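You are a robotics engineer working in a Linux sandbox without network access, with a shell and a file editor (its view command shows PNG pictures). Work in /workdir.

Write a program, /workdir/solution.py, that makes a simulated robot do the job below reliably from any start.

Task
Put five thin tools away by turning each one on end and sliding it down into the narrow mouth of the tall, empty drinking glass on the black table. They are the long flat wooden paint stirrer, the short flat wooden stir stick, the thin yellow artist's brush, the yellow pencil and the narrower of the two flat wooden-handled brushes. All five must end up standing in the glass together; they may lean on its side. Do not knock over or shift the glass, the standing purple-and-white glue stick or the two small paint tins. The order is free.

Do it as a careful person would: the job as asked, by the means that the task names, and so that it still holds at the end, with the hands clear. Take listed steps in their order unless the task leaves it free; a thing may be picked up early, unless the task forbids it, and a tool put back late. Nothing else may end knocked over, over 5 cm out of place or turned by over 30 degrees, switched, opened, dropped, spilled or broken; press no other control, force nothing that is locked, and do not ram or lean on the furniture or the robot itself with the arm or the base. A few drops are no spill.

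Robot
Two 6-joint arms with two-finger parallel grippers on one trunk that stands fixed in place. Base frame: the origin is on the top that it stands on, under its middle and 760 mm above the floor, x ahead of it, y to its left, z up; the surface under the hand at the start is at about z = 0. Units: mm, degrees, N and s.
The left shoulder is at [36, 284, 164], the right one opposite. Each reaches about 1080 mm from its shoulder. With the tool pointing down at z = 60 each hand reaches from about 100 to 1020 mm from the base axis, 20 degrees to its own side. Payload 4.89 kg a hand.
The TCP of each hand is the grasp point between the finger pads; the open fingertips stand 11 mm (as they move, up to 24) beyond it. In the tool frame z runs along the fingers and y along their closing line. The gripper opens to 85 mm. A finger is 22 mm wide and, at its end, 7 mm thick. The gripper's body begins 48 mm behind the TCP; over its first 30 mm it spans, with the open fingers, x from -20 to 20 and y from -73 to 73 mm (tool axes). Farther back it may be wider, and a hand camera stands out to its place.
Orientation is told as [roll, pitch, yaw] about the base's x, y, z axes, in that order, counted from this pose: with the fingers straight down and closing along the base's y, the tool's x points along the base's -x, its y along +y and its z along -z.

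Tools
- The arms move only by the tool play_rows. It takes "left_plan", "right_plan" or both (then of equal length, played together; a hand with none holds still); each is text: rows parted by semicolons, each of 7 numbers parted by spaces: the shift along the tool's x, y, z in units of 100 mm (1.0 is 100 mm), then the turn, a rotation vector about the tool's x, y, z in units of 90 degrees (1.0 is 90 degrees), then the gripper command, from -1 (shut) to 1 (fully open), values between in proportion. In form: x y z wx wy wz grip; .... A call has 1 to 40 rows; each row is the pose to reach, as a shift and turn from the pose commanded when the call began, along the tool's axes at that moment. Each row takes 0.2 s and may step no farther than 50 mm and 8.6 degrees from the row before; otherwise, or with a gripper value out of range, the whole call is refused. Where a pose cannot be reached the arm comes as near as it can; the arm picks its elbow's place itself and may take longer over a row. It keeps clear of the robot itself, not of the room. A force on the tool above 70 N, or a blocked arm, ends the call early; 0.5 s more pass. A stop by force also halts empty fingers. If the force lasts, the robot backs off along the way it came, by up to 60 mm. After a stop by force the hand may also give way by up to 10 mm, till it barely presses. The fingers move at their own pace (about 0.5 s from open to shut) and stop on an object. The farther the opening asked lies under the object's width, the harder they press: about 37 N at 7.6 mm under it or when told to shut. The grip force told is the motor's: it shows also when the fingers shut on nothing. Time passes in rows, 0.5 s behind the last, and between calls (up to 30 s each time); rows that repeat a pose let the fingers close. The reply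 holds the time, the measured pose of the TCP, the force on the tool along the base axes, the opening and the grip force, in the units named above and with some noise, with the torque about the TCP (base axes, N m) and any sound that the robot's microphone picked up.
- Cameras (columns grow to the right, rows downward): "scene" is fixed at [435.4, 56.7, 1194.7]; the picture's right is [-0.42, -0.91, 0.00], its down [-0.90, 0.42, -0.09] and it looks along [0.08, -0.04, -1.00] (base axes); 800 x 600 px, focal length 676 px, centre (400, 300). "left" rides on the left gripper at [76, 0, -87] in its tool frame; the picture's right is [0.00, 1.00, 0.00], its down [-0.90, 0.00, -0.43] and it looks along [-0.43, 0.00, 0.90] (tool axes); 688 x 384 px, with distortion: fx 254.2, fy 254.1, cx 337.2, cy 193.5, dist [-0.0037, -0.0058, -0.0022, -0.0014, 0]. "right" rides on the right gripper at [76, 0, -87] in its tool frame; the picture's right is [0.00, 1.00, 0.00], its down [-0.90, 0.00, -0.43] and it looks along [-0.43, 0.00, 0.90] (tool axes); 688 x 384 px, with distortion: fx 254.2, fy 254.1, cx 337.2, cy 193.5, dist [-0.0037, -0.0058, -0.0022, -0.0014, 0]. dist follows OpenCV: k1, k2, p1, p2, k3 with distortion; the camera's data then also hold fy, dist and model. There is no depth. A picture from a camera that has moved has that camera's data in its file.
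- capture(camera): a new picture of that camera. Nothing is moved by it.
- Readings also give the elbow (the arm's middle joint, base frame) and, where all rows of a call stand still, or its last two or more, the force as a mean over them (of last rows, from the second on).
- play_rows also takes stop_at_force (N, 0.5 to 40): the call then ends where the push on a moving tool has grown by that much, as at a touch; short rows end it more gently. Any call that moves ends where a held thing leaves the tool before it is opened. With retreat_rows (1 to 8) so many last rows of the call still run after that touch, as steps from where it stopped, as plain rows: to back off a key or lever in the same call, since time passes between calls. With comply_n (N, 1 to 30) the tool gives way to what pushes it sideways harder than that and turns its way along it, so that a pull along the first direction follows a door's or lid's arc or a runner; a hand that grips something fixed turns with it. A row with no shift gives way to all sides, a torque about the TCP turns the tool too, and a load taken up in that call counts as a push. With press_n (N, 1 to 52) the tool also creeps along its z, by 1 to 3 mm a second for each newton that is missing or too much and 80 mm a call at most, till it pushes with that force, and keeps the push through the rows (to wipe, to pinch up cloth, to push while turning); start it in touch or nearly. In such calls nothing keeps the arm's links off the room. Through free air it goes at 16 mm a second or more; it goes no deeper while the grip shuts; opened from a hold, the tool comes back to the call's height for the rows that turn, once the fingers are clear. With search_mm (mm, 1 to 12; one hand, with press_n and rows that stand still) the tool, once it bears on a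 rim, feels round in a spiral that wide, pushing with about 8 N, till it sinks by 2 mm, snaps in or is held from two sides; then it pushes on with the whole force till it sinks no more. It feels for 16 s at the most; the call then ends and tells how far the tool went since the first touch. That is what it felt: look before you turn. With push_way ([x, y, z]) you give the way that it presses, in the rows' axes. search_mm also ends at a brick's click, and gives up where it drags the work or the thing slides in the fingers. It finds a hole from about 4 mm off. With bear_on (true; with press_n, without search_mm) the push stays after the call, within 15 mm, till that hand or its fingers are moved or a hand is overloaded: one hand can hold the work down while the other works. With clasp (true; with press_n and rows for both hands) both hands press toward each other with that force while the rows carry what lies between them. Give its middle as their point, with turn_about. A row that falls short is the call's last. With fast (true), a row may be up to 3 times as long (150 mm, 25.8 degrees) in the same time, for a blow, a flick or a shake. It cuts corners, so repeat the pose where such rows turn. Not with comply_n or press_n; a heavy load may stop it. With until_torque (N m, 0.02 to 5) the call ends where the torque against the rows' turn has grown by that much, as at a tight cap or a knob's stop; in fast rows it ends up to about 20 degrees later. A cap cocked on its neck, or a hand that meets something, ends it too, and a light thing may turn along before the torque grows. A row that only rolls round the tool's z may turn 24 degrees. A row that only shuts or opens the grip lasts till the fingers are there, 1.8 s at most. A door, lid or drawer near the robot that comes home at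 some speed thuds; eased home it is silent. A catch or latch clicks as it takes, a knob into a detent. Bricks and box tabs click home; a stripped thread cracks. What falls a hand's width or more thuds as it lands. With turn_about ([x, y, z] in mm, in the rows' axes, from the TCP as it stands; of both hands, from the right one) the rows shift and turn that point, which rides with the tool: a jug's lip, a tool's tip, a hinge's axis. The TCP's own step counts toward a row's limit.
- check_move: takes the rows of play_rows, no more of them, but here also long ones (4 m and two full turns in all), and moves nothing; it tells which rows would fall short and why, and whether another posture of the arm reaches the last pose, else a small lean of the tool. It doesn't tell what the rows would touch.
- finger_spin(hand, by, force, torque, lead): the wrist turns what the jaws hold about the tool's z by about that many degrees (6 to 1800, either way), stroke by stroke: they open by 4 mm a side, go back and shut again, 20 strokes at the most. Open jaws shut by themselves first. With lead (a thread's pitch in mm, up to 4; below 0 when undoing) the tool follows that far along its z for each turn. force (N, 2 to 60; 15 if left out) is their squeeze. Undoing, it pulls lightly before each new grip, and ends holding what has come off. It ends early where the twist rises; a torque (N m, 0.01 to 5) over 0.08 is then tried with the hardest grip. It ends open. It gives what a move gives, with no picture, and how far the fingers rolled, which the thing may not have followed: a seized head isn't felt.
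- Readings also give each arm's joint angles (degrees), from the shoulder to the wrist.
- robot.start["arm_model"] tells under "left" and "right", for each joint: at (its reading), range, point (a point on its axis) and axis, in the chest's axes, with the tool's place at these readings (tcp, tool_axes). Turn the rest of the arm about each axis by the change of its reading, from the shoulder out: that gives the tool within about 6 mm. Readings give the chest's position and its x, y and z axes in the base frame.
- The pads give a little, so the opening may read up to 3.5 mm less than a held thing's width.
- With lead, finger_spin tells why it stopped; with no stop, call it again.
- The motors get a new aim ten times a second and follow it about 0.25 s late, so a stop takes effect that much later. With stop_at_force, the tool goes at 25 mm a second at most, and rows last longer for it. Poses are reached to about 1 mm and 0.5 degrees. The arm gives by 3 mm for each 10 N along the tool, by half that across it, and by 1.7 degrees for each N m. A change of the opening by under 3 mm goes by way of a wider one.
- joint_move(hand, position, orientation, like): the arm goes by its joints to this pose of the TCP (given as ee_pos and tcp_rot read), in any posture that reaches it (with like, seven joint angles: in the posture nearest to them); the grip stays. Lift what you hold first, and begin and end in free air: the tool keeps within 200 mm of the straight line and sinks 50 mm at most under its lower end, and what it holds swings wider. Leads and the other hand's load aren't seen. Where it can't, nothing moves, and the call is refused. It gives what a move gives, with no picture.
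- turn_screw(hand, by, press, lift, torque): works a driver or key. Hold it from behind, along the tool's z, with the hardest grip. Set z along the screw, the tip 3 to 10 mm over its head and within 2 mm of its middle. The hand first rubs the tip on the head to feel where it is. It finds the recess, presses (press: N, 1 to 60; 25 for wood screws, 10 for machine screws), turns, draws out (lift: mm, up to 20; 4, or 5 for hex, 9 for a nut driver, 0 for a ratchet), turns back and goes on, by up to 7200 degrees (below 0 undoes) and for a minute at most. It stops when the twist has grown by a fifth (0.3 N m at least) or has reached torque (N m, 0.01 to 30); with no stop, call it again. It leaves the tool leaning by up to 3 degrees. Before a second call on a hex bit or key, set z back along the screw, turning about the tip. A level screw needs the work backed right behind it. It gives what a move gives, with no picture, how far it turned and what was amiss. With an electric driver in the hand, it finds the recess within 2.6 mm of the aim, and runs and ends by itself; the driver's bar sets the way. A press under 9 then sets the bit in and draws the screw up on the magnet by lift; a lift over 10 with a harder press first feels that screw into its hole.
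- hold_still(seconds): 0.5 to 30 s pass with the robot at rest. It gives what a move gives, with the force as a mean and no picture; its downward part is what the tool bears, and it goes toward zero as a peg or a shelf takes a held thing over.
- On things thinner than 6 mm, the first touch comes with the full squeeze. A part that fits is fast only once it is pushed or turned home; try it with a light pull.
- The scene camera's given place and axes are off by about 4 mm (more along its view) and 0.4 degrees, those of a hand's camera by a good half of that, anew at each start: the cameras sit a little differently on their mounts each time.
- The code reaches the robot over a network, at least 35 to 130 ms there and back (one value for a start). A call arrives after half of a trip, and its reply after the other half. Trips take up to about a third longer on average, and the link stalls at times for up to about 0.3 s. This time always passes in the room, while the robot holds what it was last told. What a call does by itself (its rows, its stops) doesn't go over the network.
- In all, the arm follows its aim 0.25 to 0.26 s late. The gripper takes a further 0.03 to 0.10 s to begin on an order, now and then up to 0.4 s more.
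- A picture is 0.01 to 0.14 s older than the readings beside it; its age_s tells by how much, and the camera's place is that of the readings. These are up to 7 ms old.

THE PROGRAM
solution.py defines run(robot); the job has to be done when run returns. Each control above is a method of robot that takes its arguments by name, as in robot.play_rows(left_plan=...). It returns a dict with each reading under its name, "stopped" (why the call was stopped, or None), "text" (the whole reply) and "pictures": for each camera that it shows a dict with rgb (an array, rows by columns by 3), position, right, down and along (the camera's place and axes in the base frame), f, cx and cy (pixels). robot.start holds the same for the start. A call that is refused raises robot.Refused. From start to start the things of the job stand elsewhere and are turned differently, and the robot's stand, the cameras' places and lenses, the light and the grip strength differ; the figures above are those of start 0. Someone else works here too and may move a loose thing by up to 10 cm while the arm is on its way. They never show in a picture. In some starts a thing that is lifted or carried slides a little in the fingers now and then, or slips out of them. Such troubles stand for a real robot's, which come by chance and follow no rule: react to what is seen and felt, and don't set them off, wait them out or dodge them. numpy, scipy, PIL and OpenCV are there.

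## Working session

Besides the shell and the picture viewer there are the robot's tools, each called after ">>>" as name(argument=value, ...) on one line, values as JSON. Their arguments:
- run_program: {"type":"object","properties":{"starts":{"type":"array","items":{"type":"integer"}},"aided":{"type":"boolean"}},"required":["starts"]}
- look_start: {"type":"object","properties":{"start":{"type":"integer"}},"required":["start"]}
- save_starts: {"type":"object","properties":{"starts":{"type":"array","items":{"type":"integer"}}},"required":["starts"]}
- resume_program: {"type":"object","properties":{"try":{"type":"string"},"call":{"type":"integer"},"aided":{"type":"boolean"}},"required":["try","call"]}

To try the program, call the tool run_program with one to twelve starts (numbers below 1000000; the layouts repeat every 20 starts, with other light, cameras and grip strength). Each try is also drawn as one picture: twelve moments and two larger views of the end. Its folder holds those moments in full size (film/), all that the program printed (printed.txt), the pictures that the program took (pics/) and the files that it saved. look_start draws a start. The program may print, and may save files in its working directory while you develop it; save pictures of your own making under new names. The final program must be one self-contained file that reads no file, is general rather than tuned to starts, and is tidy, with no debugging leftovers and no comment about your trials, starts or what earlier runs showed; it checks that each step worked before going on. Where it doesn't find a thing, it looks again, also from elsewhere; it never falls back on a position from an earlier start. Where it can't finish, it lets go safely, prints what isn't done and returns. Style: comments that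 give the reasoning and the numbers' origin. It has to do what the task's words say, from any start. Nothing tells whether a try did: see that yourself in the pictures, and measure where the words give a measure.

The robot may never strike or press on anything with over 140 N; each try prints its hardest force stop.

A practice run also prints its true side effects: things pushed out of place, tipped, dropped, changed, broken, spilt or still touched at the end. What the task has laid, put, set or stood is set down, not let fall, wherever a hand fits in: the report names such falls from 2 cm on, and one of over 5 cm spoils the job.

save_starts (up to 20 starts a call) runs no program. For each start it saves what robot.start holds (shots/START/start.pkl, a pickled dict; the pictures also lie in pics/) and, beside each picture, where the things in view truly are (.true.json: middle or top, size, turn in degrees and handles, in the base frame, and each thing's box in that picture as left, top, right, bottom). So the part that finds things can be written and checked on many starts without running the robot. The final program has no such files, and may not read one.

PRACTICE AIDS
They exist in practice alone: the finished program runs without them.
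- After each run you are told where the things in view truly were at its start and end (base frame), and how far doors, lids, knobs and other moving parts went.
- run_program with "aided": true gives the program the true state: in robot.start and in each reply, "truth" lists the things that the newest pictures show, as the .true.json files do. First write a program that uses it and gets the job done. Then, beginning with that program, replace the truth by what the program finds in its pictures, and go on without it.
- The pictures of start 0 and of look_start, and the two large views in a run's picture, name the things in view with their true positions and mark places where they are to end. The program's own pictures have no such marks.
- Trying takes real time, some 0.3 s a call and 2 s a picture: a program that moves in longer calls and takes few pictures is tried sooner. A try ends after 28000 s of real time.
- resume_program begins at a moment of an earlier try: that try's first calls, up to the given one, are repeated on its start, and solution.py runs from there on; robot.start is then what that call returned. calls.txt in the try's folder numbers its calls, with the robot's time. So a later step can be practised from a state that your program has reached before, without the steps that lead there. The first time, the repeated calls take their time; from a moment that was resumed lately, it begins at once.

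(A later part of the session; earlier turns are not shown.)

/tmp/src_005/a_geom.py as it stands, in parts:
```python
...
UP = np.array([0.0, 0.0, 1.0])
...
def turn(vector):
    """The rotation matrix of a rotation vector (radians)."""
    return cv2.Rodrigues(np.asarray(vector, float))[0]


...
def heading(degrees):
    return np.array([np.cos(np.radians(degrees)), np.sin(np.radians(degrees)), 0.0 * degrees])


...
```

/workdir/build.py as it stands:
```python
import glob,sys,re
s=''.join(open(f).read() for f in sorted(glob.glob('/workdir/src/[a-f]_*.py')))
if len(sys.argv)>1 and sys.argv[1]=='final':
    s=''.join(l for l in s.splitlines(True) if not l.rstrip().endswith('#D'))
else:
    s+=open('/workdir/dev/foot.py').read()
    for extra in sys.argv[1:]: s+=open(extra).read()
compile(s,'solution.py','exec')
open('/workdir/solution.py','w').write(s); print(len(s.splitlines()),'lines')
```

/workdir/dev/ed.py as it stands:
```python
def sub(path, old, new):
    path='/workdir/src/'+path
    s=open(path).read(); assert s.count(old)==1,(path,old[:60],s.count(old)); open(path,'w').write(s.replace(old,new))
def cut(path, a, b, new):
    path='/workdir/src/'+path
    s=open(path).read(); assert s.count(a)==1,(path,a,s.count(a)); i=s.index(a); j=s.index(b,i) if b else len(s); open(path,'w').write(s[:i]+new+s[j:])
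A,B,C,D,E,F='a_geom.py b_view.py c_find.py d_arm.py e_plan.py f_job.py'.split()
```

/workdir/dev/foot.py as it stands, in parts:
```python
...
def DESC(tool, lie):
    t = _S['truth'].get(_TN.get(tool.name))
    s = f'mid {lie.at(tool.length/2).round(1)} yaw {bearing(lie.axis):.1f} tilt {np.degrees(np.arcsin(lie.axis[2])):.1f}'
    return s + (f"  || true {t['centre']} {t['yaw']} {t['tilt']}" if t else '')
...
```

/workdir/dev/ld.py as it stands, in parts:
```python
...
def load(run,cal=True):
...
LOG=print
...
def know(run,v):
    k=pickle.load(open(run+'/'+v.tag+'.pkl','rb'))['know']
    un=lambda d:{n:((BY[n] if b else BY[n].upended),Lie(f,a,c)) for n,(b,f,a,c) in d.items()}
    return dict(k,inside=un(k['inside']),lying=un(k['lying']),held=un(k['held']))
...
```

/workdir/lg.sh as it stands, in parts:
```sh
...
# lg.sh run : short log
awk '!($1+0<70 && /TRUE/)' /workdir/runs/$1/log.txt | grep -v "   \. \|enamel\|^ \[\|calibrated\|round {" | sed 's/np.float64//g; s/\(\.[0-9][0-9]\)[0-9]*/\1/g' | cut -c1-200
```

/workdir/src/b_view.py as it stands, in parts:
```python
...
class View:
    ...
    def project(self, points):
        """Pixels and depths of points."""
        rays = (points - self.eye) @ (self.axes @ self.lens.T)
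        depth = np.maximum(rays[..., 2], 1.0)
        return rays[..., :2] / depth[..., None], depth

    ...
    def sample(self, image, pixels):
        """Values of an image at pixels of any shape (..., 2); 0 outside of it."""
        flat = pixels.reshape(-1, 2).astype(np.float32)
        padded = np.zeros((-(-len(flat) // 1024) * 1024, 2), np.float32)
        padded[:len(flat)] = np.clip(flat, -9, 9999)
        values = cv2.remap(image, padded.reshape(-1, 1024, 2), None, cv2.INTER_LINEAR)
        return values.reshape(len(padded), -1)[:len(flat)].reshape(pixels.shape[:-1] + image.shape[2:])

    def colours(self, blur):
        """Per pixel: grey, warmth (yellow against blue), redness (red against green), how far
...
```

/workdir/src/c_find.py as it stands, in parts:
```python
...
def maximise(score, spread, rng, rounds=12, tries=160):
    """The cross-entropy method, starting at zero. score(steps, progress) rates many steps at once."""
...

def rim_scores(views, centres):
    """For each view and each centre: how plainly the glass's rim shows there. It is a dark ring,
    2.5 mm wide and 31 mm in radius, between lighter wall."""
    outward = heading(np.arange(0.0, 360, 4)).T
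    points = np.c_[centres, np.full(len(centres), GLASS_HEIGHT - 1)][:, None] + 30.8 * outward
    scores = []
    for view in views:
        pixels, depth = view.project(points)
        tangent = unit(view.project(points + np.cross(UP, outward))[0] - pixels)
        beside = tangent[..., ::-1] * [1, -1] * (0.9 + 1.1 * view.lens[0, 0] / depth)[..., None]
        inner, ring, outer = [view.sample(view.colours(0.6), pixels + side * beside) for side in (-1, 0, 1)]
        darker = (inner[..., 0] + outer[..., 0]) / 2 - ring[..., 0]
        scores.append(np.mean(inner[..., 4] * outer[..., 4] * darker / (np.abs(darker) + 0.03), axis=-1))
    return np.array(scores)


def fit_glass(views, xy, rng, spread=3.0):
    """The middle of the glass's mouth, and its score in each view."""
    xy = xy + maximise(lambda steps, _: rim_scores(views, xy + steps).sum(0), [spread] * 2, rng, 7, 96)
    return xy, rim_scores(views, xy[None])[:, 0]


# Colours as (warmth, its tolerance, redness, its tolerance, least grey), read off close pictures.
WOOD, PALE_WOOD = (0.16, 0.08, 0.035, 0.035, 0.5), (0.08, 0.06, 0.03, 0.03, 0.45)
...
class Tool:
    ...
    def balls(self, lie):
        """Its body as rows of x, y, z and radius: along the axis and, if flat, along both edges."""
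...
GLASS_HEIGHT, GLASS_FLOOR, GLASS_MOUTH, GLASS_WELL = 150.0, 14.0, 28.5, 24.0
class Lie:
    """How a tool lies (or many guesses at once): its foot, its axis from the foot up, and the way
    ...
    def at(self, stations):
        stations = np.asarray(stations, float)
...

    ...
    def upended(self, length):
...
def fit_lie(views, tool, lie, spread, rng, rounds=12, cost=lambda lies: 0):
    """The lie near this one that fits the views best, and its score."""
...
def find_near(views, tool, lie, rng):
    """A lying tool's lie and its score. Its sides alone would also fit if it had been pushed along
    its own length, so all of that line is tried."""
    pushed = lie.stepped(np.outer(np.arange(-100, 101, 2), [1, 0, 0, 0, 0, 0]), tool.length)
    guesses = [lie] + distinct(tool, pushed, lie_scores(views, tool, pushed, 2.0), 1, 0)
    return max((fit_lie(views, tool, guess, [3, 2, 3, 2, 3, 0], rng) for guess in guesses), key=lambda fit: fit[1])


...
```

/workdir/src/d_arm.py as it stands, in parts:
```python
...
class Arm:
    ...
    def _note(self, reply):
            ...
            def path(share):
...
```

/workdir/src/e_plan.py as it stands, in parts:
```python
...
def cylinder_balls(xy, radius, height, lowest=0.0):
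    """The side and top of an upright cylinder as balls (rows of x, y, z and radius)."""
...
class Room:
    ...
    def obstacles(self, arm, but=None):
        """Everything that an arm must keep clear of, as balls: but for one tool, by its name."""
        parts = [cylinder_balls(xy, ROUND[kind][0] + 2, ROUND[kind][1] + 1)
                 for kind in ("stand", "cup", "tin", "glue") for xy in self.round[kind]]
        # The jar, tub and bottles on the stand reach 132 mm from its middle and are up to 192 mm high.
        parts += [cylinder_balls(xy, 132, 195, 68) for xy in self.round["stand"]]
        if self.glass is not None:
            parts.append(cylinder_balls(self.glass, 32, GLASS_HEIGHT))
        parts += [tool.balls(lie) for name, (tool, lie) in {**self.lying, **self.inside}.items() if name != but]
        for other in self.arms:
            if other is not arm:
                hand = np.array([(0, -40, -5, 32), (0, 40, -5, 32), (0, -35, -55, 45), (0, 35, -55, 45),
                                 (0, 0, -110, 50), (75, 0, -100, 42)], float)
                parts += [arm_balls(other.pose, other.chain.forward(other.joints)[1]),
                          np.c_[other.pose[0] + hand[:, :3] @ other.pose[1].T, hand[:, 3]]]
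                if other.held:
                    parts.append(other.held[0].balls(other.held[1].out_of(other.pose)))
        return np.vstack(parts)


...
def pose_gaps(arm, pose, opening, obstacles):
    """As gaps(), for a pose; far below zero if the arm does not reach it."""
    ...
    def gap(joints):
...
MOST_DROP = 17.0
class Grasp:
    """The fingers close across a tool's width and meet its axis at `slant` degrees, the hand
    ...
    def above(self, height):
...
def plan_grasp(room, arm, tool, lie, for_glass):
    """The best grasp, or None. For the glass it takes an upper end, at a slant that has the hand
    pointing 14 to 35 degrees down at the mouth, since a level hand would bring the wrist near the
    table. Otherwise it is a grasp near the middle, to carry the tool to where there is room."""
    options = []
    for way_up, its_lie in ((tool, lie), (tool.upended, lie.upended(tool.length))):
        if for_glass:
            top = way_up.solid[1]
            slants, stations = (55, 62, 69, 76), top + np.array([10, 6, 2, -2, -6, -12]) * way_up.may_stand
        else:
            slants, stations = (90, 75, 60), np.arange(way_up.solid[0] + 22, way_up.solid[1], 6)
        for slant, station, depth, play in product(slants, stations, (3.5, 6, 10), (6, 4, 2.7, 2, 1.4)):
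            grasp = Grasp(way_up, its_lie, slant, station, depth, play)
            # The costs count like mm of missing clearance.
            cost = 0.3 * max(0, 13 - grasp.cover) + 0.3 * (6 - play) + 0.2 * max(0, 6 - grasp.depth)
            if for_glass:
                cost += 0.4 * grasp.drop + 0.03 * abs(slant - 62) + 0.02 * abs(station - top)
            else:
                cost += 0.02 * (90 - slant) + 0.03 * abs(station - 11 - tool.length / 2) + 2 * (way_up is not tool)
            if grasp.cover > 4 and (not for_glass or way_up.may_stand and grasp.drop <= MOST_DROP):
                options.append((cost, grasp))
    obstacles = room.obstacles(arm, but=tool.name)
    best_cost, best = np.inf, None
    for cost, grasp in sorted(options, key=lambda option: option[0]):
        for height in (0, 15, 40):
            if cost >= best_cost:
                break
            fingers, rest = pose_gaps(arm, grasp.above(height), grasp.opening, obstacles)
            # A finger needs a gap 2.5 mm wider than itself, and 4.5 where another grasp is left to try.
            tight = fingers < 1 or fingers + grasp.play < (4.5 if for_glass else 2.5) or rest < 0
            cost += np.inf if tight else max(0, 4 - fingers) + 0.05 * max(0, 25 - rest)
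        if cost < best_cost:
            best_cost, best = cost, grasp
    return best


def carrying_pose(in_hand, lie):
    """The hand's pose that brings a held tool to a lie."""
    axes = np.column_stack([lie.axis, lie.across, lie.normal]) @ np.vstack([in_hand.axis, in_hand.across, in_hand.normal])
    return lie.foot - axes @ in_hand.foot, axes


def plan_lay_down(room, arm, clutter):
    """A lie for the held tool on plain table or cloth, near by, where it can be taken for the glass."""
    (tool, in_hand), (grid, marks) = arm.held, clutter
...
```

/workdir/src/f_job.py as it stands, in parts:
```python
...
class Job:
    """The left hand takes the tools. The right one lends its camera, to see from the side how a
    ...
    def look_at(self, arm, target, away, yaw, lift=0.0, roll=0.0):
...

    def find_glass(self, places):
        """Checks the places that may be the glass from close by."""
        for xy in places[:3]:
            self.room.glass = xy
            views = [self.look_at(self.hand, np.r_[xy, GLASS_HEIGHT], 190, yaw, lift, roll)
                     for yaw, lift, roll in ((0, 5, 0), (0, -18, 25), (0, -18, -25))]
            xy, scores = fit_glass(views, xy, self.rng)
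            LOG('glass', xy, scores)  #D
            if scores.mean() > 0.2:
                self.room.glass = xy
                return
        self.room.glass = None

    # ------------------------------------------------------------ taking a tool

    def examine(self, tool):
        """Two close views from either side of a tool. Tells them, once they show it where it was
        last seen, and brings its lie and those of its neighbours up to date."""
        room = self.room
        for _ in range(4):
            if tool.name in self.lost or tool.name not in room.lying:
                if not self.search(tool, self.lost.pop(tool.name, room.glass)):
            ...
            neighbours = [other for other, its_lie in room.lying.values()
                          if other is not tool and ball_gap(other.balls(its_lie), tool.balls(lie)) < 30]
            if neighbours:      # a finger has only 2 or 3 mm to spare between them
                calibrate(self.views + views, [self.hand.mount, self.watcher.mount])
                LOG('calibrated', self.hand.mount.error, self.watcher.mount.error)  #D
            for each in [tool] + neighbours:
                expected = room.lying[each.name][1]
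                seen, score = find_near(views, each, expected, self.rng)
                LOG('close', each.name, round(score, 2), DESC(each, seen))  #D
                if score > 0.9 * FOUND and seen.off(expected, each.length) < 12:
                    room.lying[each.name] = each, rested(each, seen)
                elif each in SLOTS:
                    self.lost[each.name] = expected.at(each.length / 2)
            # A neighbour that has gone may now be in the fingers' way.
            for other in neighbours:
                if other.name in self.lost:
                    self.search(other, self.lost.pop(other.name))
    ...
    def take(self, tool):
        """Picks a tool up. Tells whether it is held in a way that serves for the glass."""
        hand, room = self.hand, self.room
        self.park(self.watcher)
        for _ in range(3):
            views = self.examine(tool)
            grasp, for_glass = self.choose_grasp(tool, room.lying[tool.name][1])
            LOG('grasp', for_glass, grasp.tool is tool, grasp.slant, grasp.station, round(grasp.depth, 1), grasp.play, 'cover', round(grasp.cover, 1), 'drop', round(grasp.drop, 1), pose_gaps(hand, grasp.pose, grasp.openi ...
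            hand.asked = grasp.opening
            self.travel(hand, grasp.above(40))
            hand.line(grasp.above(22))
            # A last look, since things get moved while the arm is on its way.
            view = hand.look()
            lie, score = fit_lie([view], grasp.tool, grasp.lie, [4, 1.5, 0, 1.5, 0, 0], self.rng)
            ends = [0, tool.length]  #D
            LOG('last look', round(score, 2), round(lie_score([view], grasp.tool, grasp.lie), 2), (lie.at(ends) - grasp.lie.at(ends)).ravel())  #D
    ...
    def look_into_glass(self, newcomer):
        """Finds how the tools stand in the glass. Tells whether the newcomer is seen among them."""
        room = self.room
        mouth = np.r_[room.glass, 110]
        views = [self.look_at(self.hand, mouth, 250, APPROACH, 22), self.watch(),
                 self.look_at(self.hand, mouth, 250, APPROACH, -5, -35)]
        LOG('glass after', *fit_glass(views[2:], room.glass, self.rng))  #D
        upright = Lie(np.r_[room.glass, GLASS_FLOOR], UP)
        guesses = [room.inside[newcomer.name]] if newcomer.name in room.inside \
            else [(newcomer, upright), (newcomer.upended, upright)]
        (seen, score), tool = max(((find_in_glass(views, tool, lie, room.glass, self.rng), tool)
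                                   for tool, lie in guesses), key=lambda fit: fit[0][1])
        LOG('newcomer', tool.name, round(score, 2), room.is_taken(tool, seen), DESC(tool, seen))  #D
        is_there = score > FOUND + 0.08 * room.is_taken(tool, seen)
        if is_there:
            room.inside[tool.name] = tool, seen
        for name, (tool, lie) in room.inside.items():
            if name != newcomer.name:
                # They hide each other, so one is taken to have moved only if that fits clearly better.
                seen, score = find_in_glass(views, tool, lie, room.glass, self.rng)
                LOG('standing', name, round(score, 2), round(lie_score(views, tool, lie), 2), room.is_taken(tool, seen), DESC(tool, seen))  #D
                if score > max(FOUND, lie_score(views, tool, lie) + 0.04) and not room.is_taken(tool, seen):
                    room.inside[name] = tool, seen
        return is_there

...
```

View /workdir/pics/a.png

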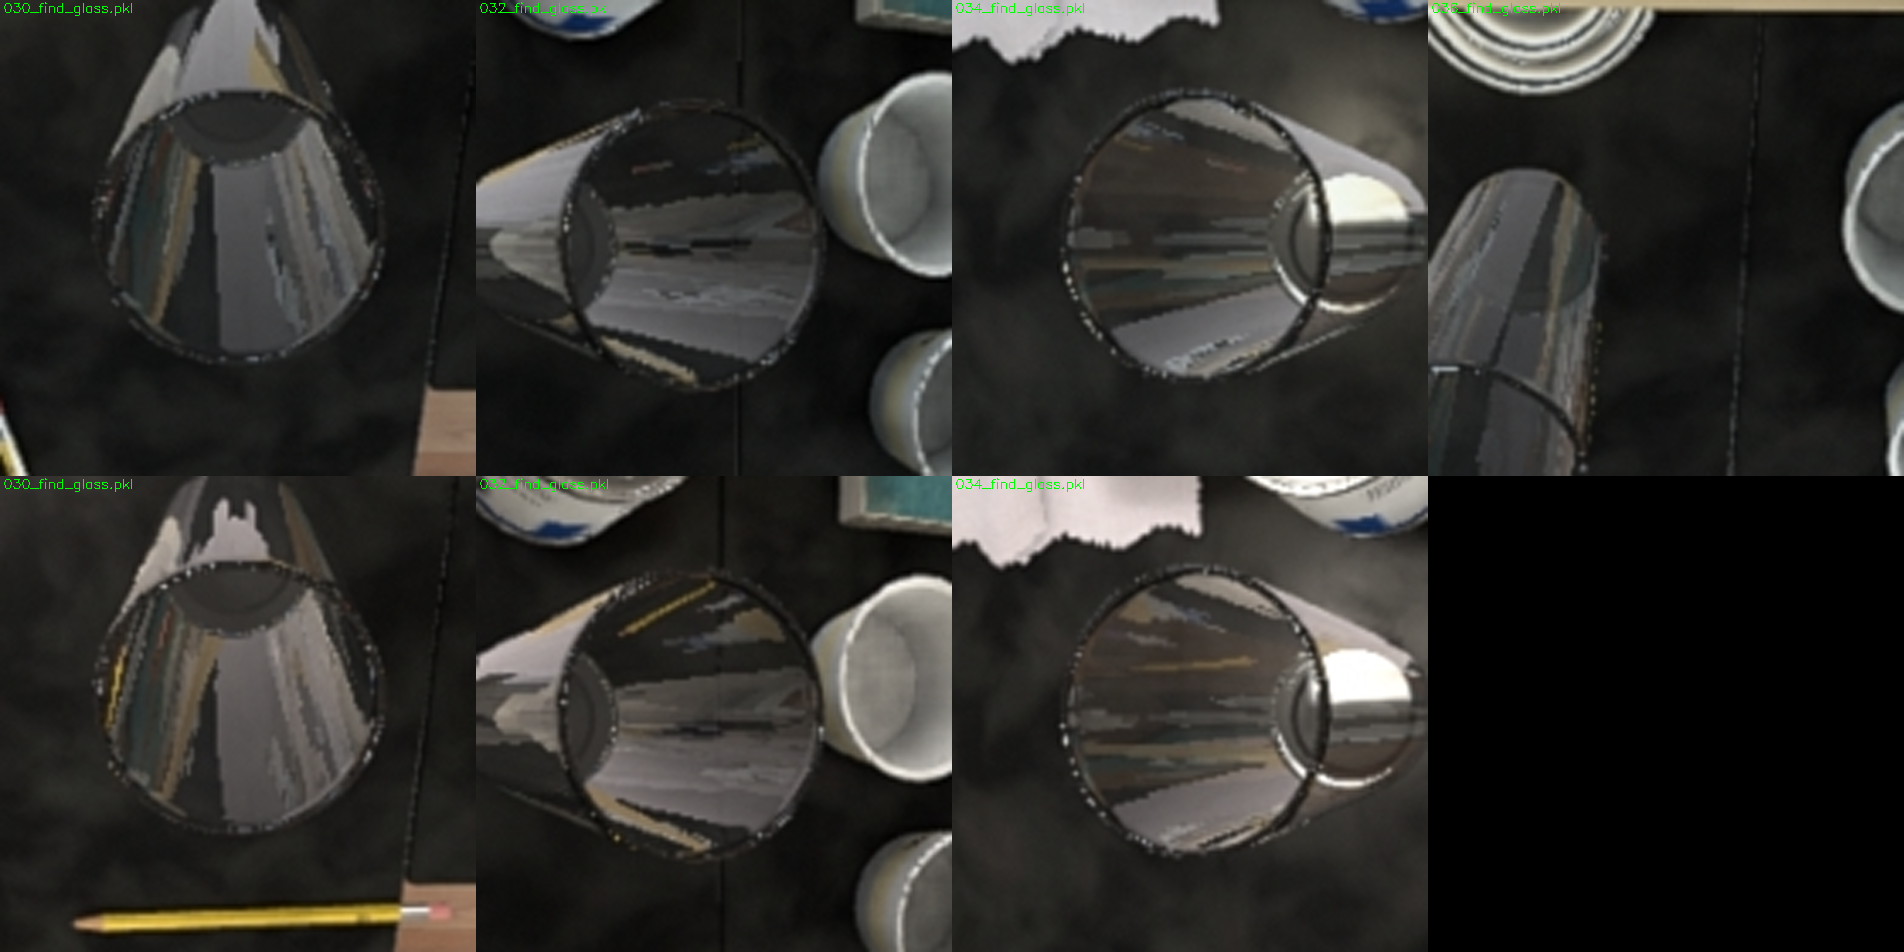

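```bash
cd /workdir; cat > /tmp/g3.py <<'E'
exec(open('/workdir/dev/ld.py').read())
import os
def prof(views, centres, radii, Z=149.5):
    outward = heading(np.arange(0.0, 360, 4)).T
    c=np.c_[centres, np.full(len(centres), Z)][:, None]
    return [[v.sample(v.colours(0.6),v.project(c+r*outward)[0]) for r in radii] for v in views]
soft=lambda d,k=0.03:d/(np.abs(d)+k)
def inner(views,c,a=28,b=30.5,Z=149.5): return np.array([(p[0][...,4]*soft(p[0][...,0]-p[1][...,0])).mean(-1) for p in prof(views,c,(a,b),Z)])
def innerpos(views,c,a=28,b=30.5,Z=149.5): return np.array([(p[0][...,4]*(soft(np.abs(p[0][...,0]-p[1][...,0]))-soft(np.abs(p[0][...,0]-p[2][...,0])))).mean(-1) for p in prof(views,c,(a,b,2*a-b),Z)])
if os.path.exists('/tmp/gdata.pkl'): data=pickle.load(open('/tmp/gdata.pkl','rb'))
else:
    data=[]
    for r in ['005_start0','005_start1']+['006_start%d'%i for i in range(1,7)]:
        V=load('/workdir/runs/'+r); t=np.array([v.truth['tall glass']['centre'] for v in V if 'tall glass' in v.truth][0][:2])
        M=[v for v in V if 'find_glass' in v.tag]; M=M[-3:] if r!='006_start5' else M[:3]
        L=[v for v in V if 'look_into' in v.tag]
        for v in M+L: v.kept={}
        data.append((r,t,M,L[:3]+L[-3:]))
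    pickle.dump(data,open('/tmp/gdata.pkl','wb'))
g=np.mgrid[-5:5.1:.5,-5:5.1:.5].reshape(2,-1).T; far=np.mgrid[-90:90.1:3,-90:90.1:3].reshape(2,-1).T; far=far[np.linalg.norm(far,axis=1)>8]
F={'valley':rim_scores,'in28/30.5':inner,'in27.5/30':lambda v,c:inner(v,c,27.5,30),'in28.5/31':lambda v,c:inner(v,c,28.5,31),'in28.5/30.5':lambda v,c:inner(v,c,28.5,30.5),'in28/31':lambda v,c:inner(v,c,28,31),'pos':innerpos,'mix':lambda v,c:(inner(v,c)+rim_scores(v,c))/2}
for name,f in F.items():
    E=[];S=[];W=[];O=[]
    for r,t,M,L in data:
        s=f(M,t+g).mean(0); E.append(g[s.argmax()]); S.append(s.max()); W.append(f(M,t+far).mean(0).max())
        if L:
            s=f(L,t+g); O.append(np.c_[s.max(1),g[s.argmax(1)]])
    O=np.array(O)
    print(name,'err',np.mean(E,0),np.std(E,0),'score',np.array(S),'wrong',np.max(W).round(2)); print('     later: min score',O[...,0].min(0),'mean err',O[...,1:].mean(0).ravel())
E
python3 /tmp/g3.py 2>&1 | grep -v ^cal
```

```text
valley err [0.5  0.31] [0.35 0.24] score [0.33 0.45 0.44 0.37 0.3  0.36 0.19 0.34] wrong 0.12
     later: min score [0.19 0.23 0.29 0.26 0.11 0.35] mean err [ 1.64  0.36  4.79  1.71  0.36 -0.21 -0.29 -0.57  0.86 -0.43  0.29  0.  ]
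in28/30.5 err [0.62 0.38] [0.33 0.33] score [0.44 0.57 0.56 0.49 0.43 0.46 0.36 0.46] wrong 0.25
     later: min score [0.43 0.21 0.36 0.43 0.2  0.28] mean err [ 0.93  1.29  3.86  0.86  0.5  -0.21 -0.07  0.71  1.36  0.21  0.5   1.  ]
in27.5/30 err [0.88 0.19] [1.22 0.35] score [0.39 0.57 0.56 0.43 0.43 0.4  0.34 0.42] wrong 0.27
     later: min score [0.42 0.22 0.34 0.44 0.16 0.36] mean err [ 0.93  2.    3.79  0.86  0.29  0.86 -0.21  1.29  0.07 -0.14  0.64  1.14]
in28.5/31 err [1.06 0.75] [0.3  0.35] score [0.45 0.5  0.5  0.48 0.45 0.46 0.4  0.43] wrong 0.25
     later: min score [0.43 0.19 0.36 0.42 0.26 0.32] mean err [ 1.14  0.43  1.71 -0.29  0.86 -0.07  0.36  0.36  1.5   0.36  0.43  0.21]
in28.5/30.5 err [0.5  0.38] [0.35 0.41] score [0.42 0.52 0.51 0.48 0.41 0.44 0.34 0.43] wrong 0.22
     later: min score [0.42 0.2  0.34 0.4  0.22 0.29] mean err [ 1.07  1.    1.64 -0.29  0.64 -0.07 -0.29  0.21  0.93  0.07  0.36  0.64]
in28/31 err [1.19 0.62] [0.35 0.41] score [0.47 0.56 0.56 0.49 0.45 0.46 0.42 0.48] wrong 0.27
     later: min score [0.45 0.21 0.38 0.44 0.24 0.29] mean err [ 1.57  1.    1.64 -0.57  0.71 -0.29  0.29  0.57  1.36  0.43  0.29  0.43]
pos err [-0.81  0.06] [0.66 1.18] score [0.18 0.24 0.23 0.2  0.16 0.22 0.17 0.2 ] wrong 0.1
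     later: min score [0.17 0.14 0.22 0.15 0.12 0.19] mean err [-0.36 -0.36  0.64 -0.79  0.86  0.5   0.43  1.    0.86 -0.57  0.79  0.29]
mix err [0.5  0.31] [0.35 0.24] score [0.38 0.51 0.49 0.43 0.37 0.41 0.28 0.38] wrong 0.17
     later: min score [0.32 0.22 0.26 0.33 0.15 0.31] mean err [ 2.    0.71  4.    1.07  0.29  0.29  0.21  0.36  0.71 -0.36  0.29  0.36]
```

```bash
cd /workdir; python3 - <<'E'
exec(open('/workdir/dev/ed.py').read())
cut(C,'def rim_scores','def fit_glass','''def rim_scores(views, centres):
    """For each view and each centre: how plainly the glass's rim shows there. It is a dark ring
    round the mouth, in which the wall mirrors the lighter room."""
    outward = heading(np.arange(0.0, 360, 4)).T
    middles = np.c_[centres, np.full(len(centres), GLASS_HEIGHT - 0.5)][:, None]
    scores = []
    for view in views:
        wall, ring = [view.sample(view.colours(0.6), view.project(middles + radius * outward)[0])
                      for radius in (GLASS_MOUTH, GLASS_MOUTH + 2)]
        darker = wall[..., 0] - ring[..., 0]
        scores.append(np.mean(wall[..., 4] * darker / (np.abs(darker) + 0.03), axis=-1))
    return np.array(scores)


''')
cut(C,'def fit_glass','# Colours as','''def fit_glass(views, xy, rng):
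    """The middle of the glass's mouth near a guess, and its score."""
    xy = xy + maximise(lambda steps, _: rim_scores(views, xy + steps).sum(0), [3, 3], rng, 7, 96)
    return xy, float(rim_scores(views, xy[None]).mean())


''')
sub(E,'''        if self.glass is not None:
            parts.append(cylinder_balls(self.glass, 32, GLASS_HEIGHT))
''','''        parts += [cylinder_balls(xy, 32, GLASS_HEIGHT)
                  for xy in (self.round["glass"] if self.glass is None else [self.glass])]
''')
cut(F,'    def find_glass(','    # ------------------------------------------------------------ taking','''    def find_glass(self, places):
        """Checks the places that may be the glass from close by. Its rim scores 0.34 to 0.52
        there, and anything else up to 0.22."""
        least = 0.25
        for xy in places[:4]:
            try:
                views = [self.look_at(self.hand, np.r_[xy, GLASS_HEIGHT], 190, yaw, lift, roll)
                         for yaw, lift, roll in ((0, 5, 0), (0, -18, 25), (0, -18, -25))]
            except Setback:     # out of reach
                continue
            xy, score = fit_glass(views, xy, self.rng)
            LOG('glass', xy, score)  #D
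            if score > least:
                best, least = xy, score
            if score > 0.33:
                break
        self.room.glass = best if least > 0.25 else None

''')
E
cat >> dev/ld.py <<'E'
class FakeRobot:
    def __init__(s,n):
        s.start=pickle.load(open(f'/workdir/shots/{n%20}/start.pkl','rb'))
def world(run,v,rounds=None):
    """Job state as it was at view v"""
    n=int(run.split('start')[-1]); job=Job(FakeRobot(n)); k=know(run,v)
    st=pickle.load(open(run+'/'+v.tag+'.pkl','rb'))['state']
    for a in job.room.arms: a._note(st)
    job.room.glass=k['glass']; job.room.lying=k['lying']; job.room.inside=k['inside']
    job.hand.held=list(k['held'].values())[0] if k['held'] else None
    line=[l for l in open(run+'/log.txt') if ' round {' in l][0]
    job.room.round=eval(line.split(' round ')[1].replace('array','np.array'))
    return job
E
cat > /tmp/p1.py <<'E'
exec(open('/workdir/dev/ld.py').read())
rng=np.random.default_rng(0)
for r,sl in (('006_start4',slice(0,3)),('006_start5',slice(3,6))):
    run='/workdir/runs/'+r; V=load(run); M=[v for v in V if 'find_glass' in v.tag][sl]; print(fit_glass(M,know(run,M[0])['glass'],rng))
for r in ('006_start2','006_start1','006_start3'):
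    run='/workdir/runs/'+r; V=load(run); X=[v for v in V if 'examine' in v.tag]
    v=X[4] if r=='006_start2' else [v for v in V if 'take' in v.tag][2]
    job=world(run,v); room=job.room; arm=job.hand; tool,lie=room.lying['narrow brush']; print(r,v.tag)
    ob=room.obstacles(arm,but=tool.name)
    for way,l in ((tool,lie),(tool.upended,lie.upended(tool.length))):
      for slant in (90,75,60):
        row=[]
        for st in ((80,86,92,98,104) if way is tool else (99,105,111,117,123)):
            g=Grasp(way,l,slant,st,3.5,2); row.append(tuple(np.min([pose_gaps(arm,g.above(h),g.opening,ob) for h in (0,15,40)],0).round(1).tolist()))
        print(way is tool,slant,row)
    g=Grasp(tool,lie,90,98,3.5,2)
    for n,(t,l) in room.lying.items(): 
        if n in ("artist's brush",'wide brush'): print(n,pose_gaps(arm,g.pose,g.opening,t.balls(l))[0], l.across)
E
python3 /tmp/p1.py
```

```text
(array([527.24, 419.47]), 0.061857979744672775)
(array([497.99, 322.14]), 0.118414968252182)
006_start2 071_examine
True 90 [(-0.8, 27.9), (0.1, 27.6), (-0.0, 27.3), (-0.3, 27.1), (-0.6, 26.8)]
True 75 [(-0.5, 23.1), (-0.2, 22.8), (-0.5, 22.5), (-0.8, 22.3), (-1.0, 22.2)]
True 60 [(-1.0, 16.0), (-1.3, 15.8), (-1.6, 15.6), (-1.9, 15.5), (-2.2, 15.4)]
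False 90 [(-1.7, 23.6), (-0.9, 26.6), (-0.6, 26.8), (-0.3, 27.0), (-0.0, 27.3)]
False 75 [(-1.5, 24.6), (0.1, 25.0), (0.4, 25.4), (0.8, 25.8), (0.8, 26.3)]
False 60 [(-1.1, 18.4), (-0.8, 18.9), (-0.4, 19.3), (-0.0, 19.7), (0.4, 20.1)]
wide brush 11.631982119850996 [-0.04  0.9   0.44]
artist's brush -0.2967216354766897 [ 0.01  1.   -0.03]
006_start1 072_take
True 90 [(-0.6, 28.4), (0.2, 28.2), (0.5, 27.9), (0.2, 27.7), (-0.0, 27.4)]
True 75 [(-0.3, 23.6), (0.3, 23.4), (0.0, 23.1), (-0.2, 22.6), (-0.5, 21.3)]
True 60 [(-0.6, 16.6), (-0.8, 16.4), (-1.1, 15.6), (-1.4, 14.6), (-1.6, 14.1)]
False 90 [(-1.6, 24.3), (-0.3, 26.0), (-0.0, 27.4), (0.2, 27.6), (0.5, 27.9)]
False 75 [(-1.2, 25.0), (0.5, 25.4), (0.8, 25.8), (1.2, 26.2), (1.0, 26.6)]
False 60 [(-0.5, 18.8), (-0.3, 19.2), (0.0, 19.6), (0.4, 20.0), (0.7, 19.9)]
wide brush 10.436889154272292 [-0.06  0.89  0.46]
artist's brush 0.22944361547773084 [-0.  1. -0.]
006_start3 077_take
True 90 [(-0.9, 29.7), (-0.0, 29.9), (0.9, 30.0), (1.7, 29.3), (1.3, 27.5)]
True 75 [(-0.0, 25.9), (0.8, 25.6), (1.6, 24.0), (2.1, 22.3), (1.7, 21.1)]
True 60 [(1.1, 18.8), (1.4, 17.1), (1.1, 15.3), (0.9, 14.3), (0.7, 14.0)]
False 90 [(-1.5, 23.2), (0.4, 25.8), (1.2, 27.2), (1.8, 29.0), (1.0, 30.1)]
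False 75 [(-1.3, 26.3), (0.8, 26.0), (1.3, 25.7), (1.7, 25.6), (0.8, 25.4)]
False 60 [(1.5, 19.3), (1.7, 19.0), (2.0, 18.9), (1.5, 18.7), (0.7, 18.5)]
wide brush 9.66770139151706 [-0.05  0.89  0.45]
artist's brush 1.704210783911372 [-0.01  1.    0.01]
```

```bash
cd /workdir; grep -h " grasp " runs/006*/log.txt | sed 's/np.float64//g; s/\(\.[0-9][0-9]\)[0-9]*/\1/g' | awk '{$1=""; print}' | sort | cut -c1-100; python3 - <<'E'
exec(open('/workdir/dev/ed.py').read())
cut(E,'    options = []\n    for way_up, its_lie in','def carrying_pose','''    options = []
    # The hand may lean to either side of a round tool, which gets a finger out of a narrow gap.
    for way_up, roll in product((tool, tool.upended), (0,) if tool.flat else (0, -20, 20, -45, 45)):
        its_lie = lie if way_up is tool else lie.upended(tool.length)
        its_lie = Lie(its_lie.foot, its_lie.axis, None if roll == 0 or tool.flat else
                      turn(its_lie.axis * np.radians(roll)) @ np.cross(UP, its_lie.axis))
        if for_glass:
            top = way_up.solid[1]
            slants, stations = (55, 62, 69, 76), top + np.array([10, 6, 2, -2, -6, -12]) * way_up.may_stand
        else:
            slants, stations = (90, 75, 60), np.arange(way_up.solid[0] + 22, way_up.solid[1], 6)
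        for slant, station, depth, play in product(slants, stations, (3.5, 6, 10), (6, 4, 2.7, 2)):
            if roll and its_lie.at(station)[2] < depth + 16:        # the lower finger would meet the table
                continue
            grasp = Grasp(way_up, its_lie, slant, station, depth, play)
            # The costs count like mm of missing clearance.
            cost = 0.3 * max(0, 13 - grasp.cover) + 0.3 * (6 - play) + 0.2 * max(0, 6 - grasp.depth) + 0.03 * abs(roll)
            if for_glass:
                cost += 0.4 * grasp.drop + 0.03 * abs(slant - 62) + 0.02 * abs(station - top)
            else:
                cost += 0.02 * (90 - slant) + 0.03 * abs(station - 11 - tool.length / 2) + 2 * (way_up is not tool)
            if grasp.cover > 6 and (not for_glass or way_up.may_stand and grasp.drop <= MOST_DROP):
                options.append((cost, grasp))
    obstacles = room.obstacles(arm, but=tool.name)
    best_cost, best = np.inf, None
    for cost, grasp in sorted(options, key=lambda option: option[0]):
        for height in (0, 15, 40):
            if cost >= best_cost:
                break
            fingers, rest = pose_gaps(arm, grasp.above(height), grasp.opening, obstacles)
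            # While another kind of grasp is left to try, a finger wants a gap 4.5 mm wider than itself.
            # As the last resort it may graze a neighbour, which gives way.
            tight = rest < 0 or (min(fingers - 1, fingers + grasp.play - 4.5) < 0 if for_glass else fingers < -0.5)
            cost += np.inf if tight else max(0, 4 - fingers) + 0.05 * max(0, 25 - rest)
        if cost < best_cost:
            best_cost, best = cost, grasp
    return best


''')
sub(E,'''        its_lie = Lie(its_lie.foot, its_lie.axis, None if roll == 0 or tool.flat else
                      turn(its_lie.axis * np.radians(roll)) @ np.cross(UP, its_lie.axis))
''','''        its_lie = Lie(its_lie.foot, its_lie.axis, turn(its_lie.axis * np.radians(roll)) @ np.cross(UP, its_lie.axis))
''')
sub(F,"grasp.play, 'cover'","grasp.play, 'roll', round(np.degrees(np.arcsin(grasp.lie.across[2]))), 'cover'")
E
cat > /tmp/p2.py <<'E'
exec(open('/workdir/dev/ld.py').read())
def show(g,job,tool):
    return g and (g.tool is tool,g.slant,g.station,round(g.depth,1),g.play,'roll',round(np.degrees(np.arcsin(g.lie.across[2]))),'cover',round(g.cover,1),np.round(pose_gaps(job.hand,g.pose,g.opening,job.room.obstacles(job.hand,but=tool.name)),1))
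for r in ('006_start2','006_start1','006_start3'):
    run='/workdir/runs/'+r; V=load(run); X=[v for v in V if 'examine' in v.tag]
    v=X[4] if r=='006_start2' else [v for v in V if 'take' in v.tag][2]
    job=world(run,v); room=job.room
    for name in ('narrow brush',"artist's brush"):
        tool,lie=room.lying[name]
        for fg in (True,False):
            t=time.time(); print(r,name,fg,show(plan_grasp(room,job.hand,tool,lie,fg),job,tool),round(time.time()-t,1))
E
python3 /tmp/p2.py | sed 's/np.float64//g; s/np.int64//g'
```

```text
 grasp False False 75 116.0 3.5 2.7 cover 22.8 drop 44.3 ((1.05), (26.11))
 grasp False False 90 82.0 3.4 6 cover 22.0 drop 79.0 ((44.32), (13.05))
 grasp False True 90 110 6 6 cover 22.0 drop 51.0 ((4.28), (25.60))
 grasp False True 90 98 3.5 1.4 cover 22.0 drop 63.0 ((2.25), (27.80))
 grasp False True 90 98 3.5 1.4 cover 22.0 drop 63.0 ((2.30), (29.26))
 grasp False True 90 98 3.5 2 cover 22.0 drop 63.0 ((1.79), (29.25))
 grasp True False 62 154.0 10 6 cover 9.1 drop 4.4 ((24.63), (52.16))
 grasp True False 62 242.0 6 6 cover 13.0 drop 0.0 ((36.66), (50.23))
 grasp True False 76 164.0 3.4 6 cover 14.5 drop 0.0 ((114.61), (22.46))
 grasp True False 76 164.0 3.4 6 cover 14.5 drop 0.0 ((50.86), (22.46))
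 grasp True False 76 164.0 3.4 6 cover 14.5 drop 0.0 ((67.10), (22.46))
 grasp True False 76 164.0 3.4 6 cover 14.5 drop 0.0 ((70.28), (22.46))
 grasp True False 76 164.0 3.4 6 cover 14.5 drop 0.0 ((80.19), (22.46))
 grasp True True 62 154 10 6 cover 9.1 drop 4.4 ((23.96), (27.99))
 grasp True True 62 154 10 6 cover 9.1 drop 4.4 ((24.07), (51.73))
 grasp True True 62 154 10 6 cover 9.1 drop 4.4 ((24.74), (52.51))
 grasp True True 62 242 6 6 cover 13.0 drop 0.0 ((37.12), (50.63))
 grasp True True 62 242 6 6 cover 13.0 drop 0.0 ((37.37), (50.59))
 grasp True True 62 242 6 6 cover 13.0 drop 0.0 ((37.40), (50.74))
 grasp True True 62 242 6 6 cover 13.0 drop 0.0 ((38.38), (51.70))
 grasp True True 76 154 6 6 cover 10.9 drop 6.3 ((21.80), (22.43))
 grasp True True 76 162 2.5 6 cover 19.3 drop 0.0 ((105.35), (23.79))
 grasp True True 76 162 2.5 6 cover 19.3 drop 0.0 ((106.82), (23.79))
 grasp True True 76 162 2.5 6 cover 19.3 drop 0.0 ((115.35), (23.79))
 grasp True True 76 162 2.5 6 cover 19.3 drop 0.0 ((125.96), (23.79))
 grasp True True 76 162 2.5 6 cover 19.3 drop 0.0 ((126.43), (23.79))
 grasp True True 76 166 3.5 6 cover 14.9 drop 0.0 ((3.97), (17.20))
 grasp True True 76 166 3.5 6 cover 14.9 drop 0.0 ((3.98), (17.22))
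 grasp True True 76 166 3.5 6 cover 14.9 drop 0.0 ((4.23), (17.32))
 grasp True True 76 170 3.5 6 cover 12.0 drop 0.0 ((3.99), (12.98))
 grasp True True 76 178 3.5 1.4 cover 4.0 drop 0.0 ((3.25), (7.85))
006_start2 narrow brush True None 0.5
006_start2 narrow brush False (True, 90, (98), 3.5, 2, 'roll', 0, 'cover', (22.0), array([ 1.7, 29.1])) 2.1
006_start2 artist's brush True (True, 76, (174), 3.5, 2, 'roll', 0, 'cover', (8.0), array([ 2.6, 11.8])) 2.1
006_start2 artist's brush False (True, 75, (102), 6, 6, 'roll', -39, 'cover', (22.8), array([ 5.3, 18.6])) 1.2
006_start1 narrow brush True None 0.5
006_start1 narrow brush False (True, 90, (98), 3.5, 2, 'roll', 0, 'cover', (22.0), array([ 1.5, 28.4])) 2.1
006_start1 artist's brush True (True, 76, (174), 3.5, 2, 'roll', 0, 'cover', (8.0), array([ 2.7, 11.3])) 2.1
006_start1 artist's brush False (True, 75, (102), 6, 6, 'roll', -39, 'cover', (22.8), array([ 5.4, 18.8])) 1.3
006_start3 narrow brush True None 0.5
006_start3 narrow brush False (True, 90, (98), 3.5, 2, 'roll', 0, 'cover', (22.0), array([ 1.7, 29.6])) 2.1
006_start3 artist's brush True (True, 76, (174), 3.5, 4, 'roll', -18, 'cover', (8.0), array([ 1. , 10.1])) 1.9
006_start3 artist's brush False (True, 75, (102), 6, 6, 'roll', -39, 'cover', (22.8), array([ 4.6, 18.7])) 1.4
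```

```bash
cd /workdir; python3 - <<'E'
exec(open('/workdir/dev/ed.py').read())
sub(C,"return max((fit_lie(views, tool, guess, [3, 2, 3, 2, 3, 0], rng) for guess in guesses), key=lambda fit: fit[1])",
"""return max((fit_lie(views, tool, guess, [3, 2, 3, 2, 3, 4 * tool.flat], rng) for guess in guesses),
               key=lambda fit: fit[1])""")
sub(F,"LOG('close', each.name, round(score, 2), DESC(each, seen))","LOG('close', each.name, round(score, 2), 'roll', round(np.degrees(np.arcsin(seen.across[2]))), DESC(each, seen))")
sub(F,"*fit_glass(views[2:], room.glass, self.rng))","*fit_glass(views[::2], room.glass, self.rng))")
E
python3 build.py
```

```text
1590 lines
```

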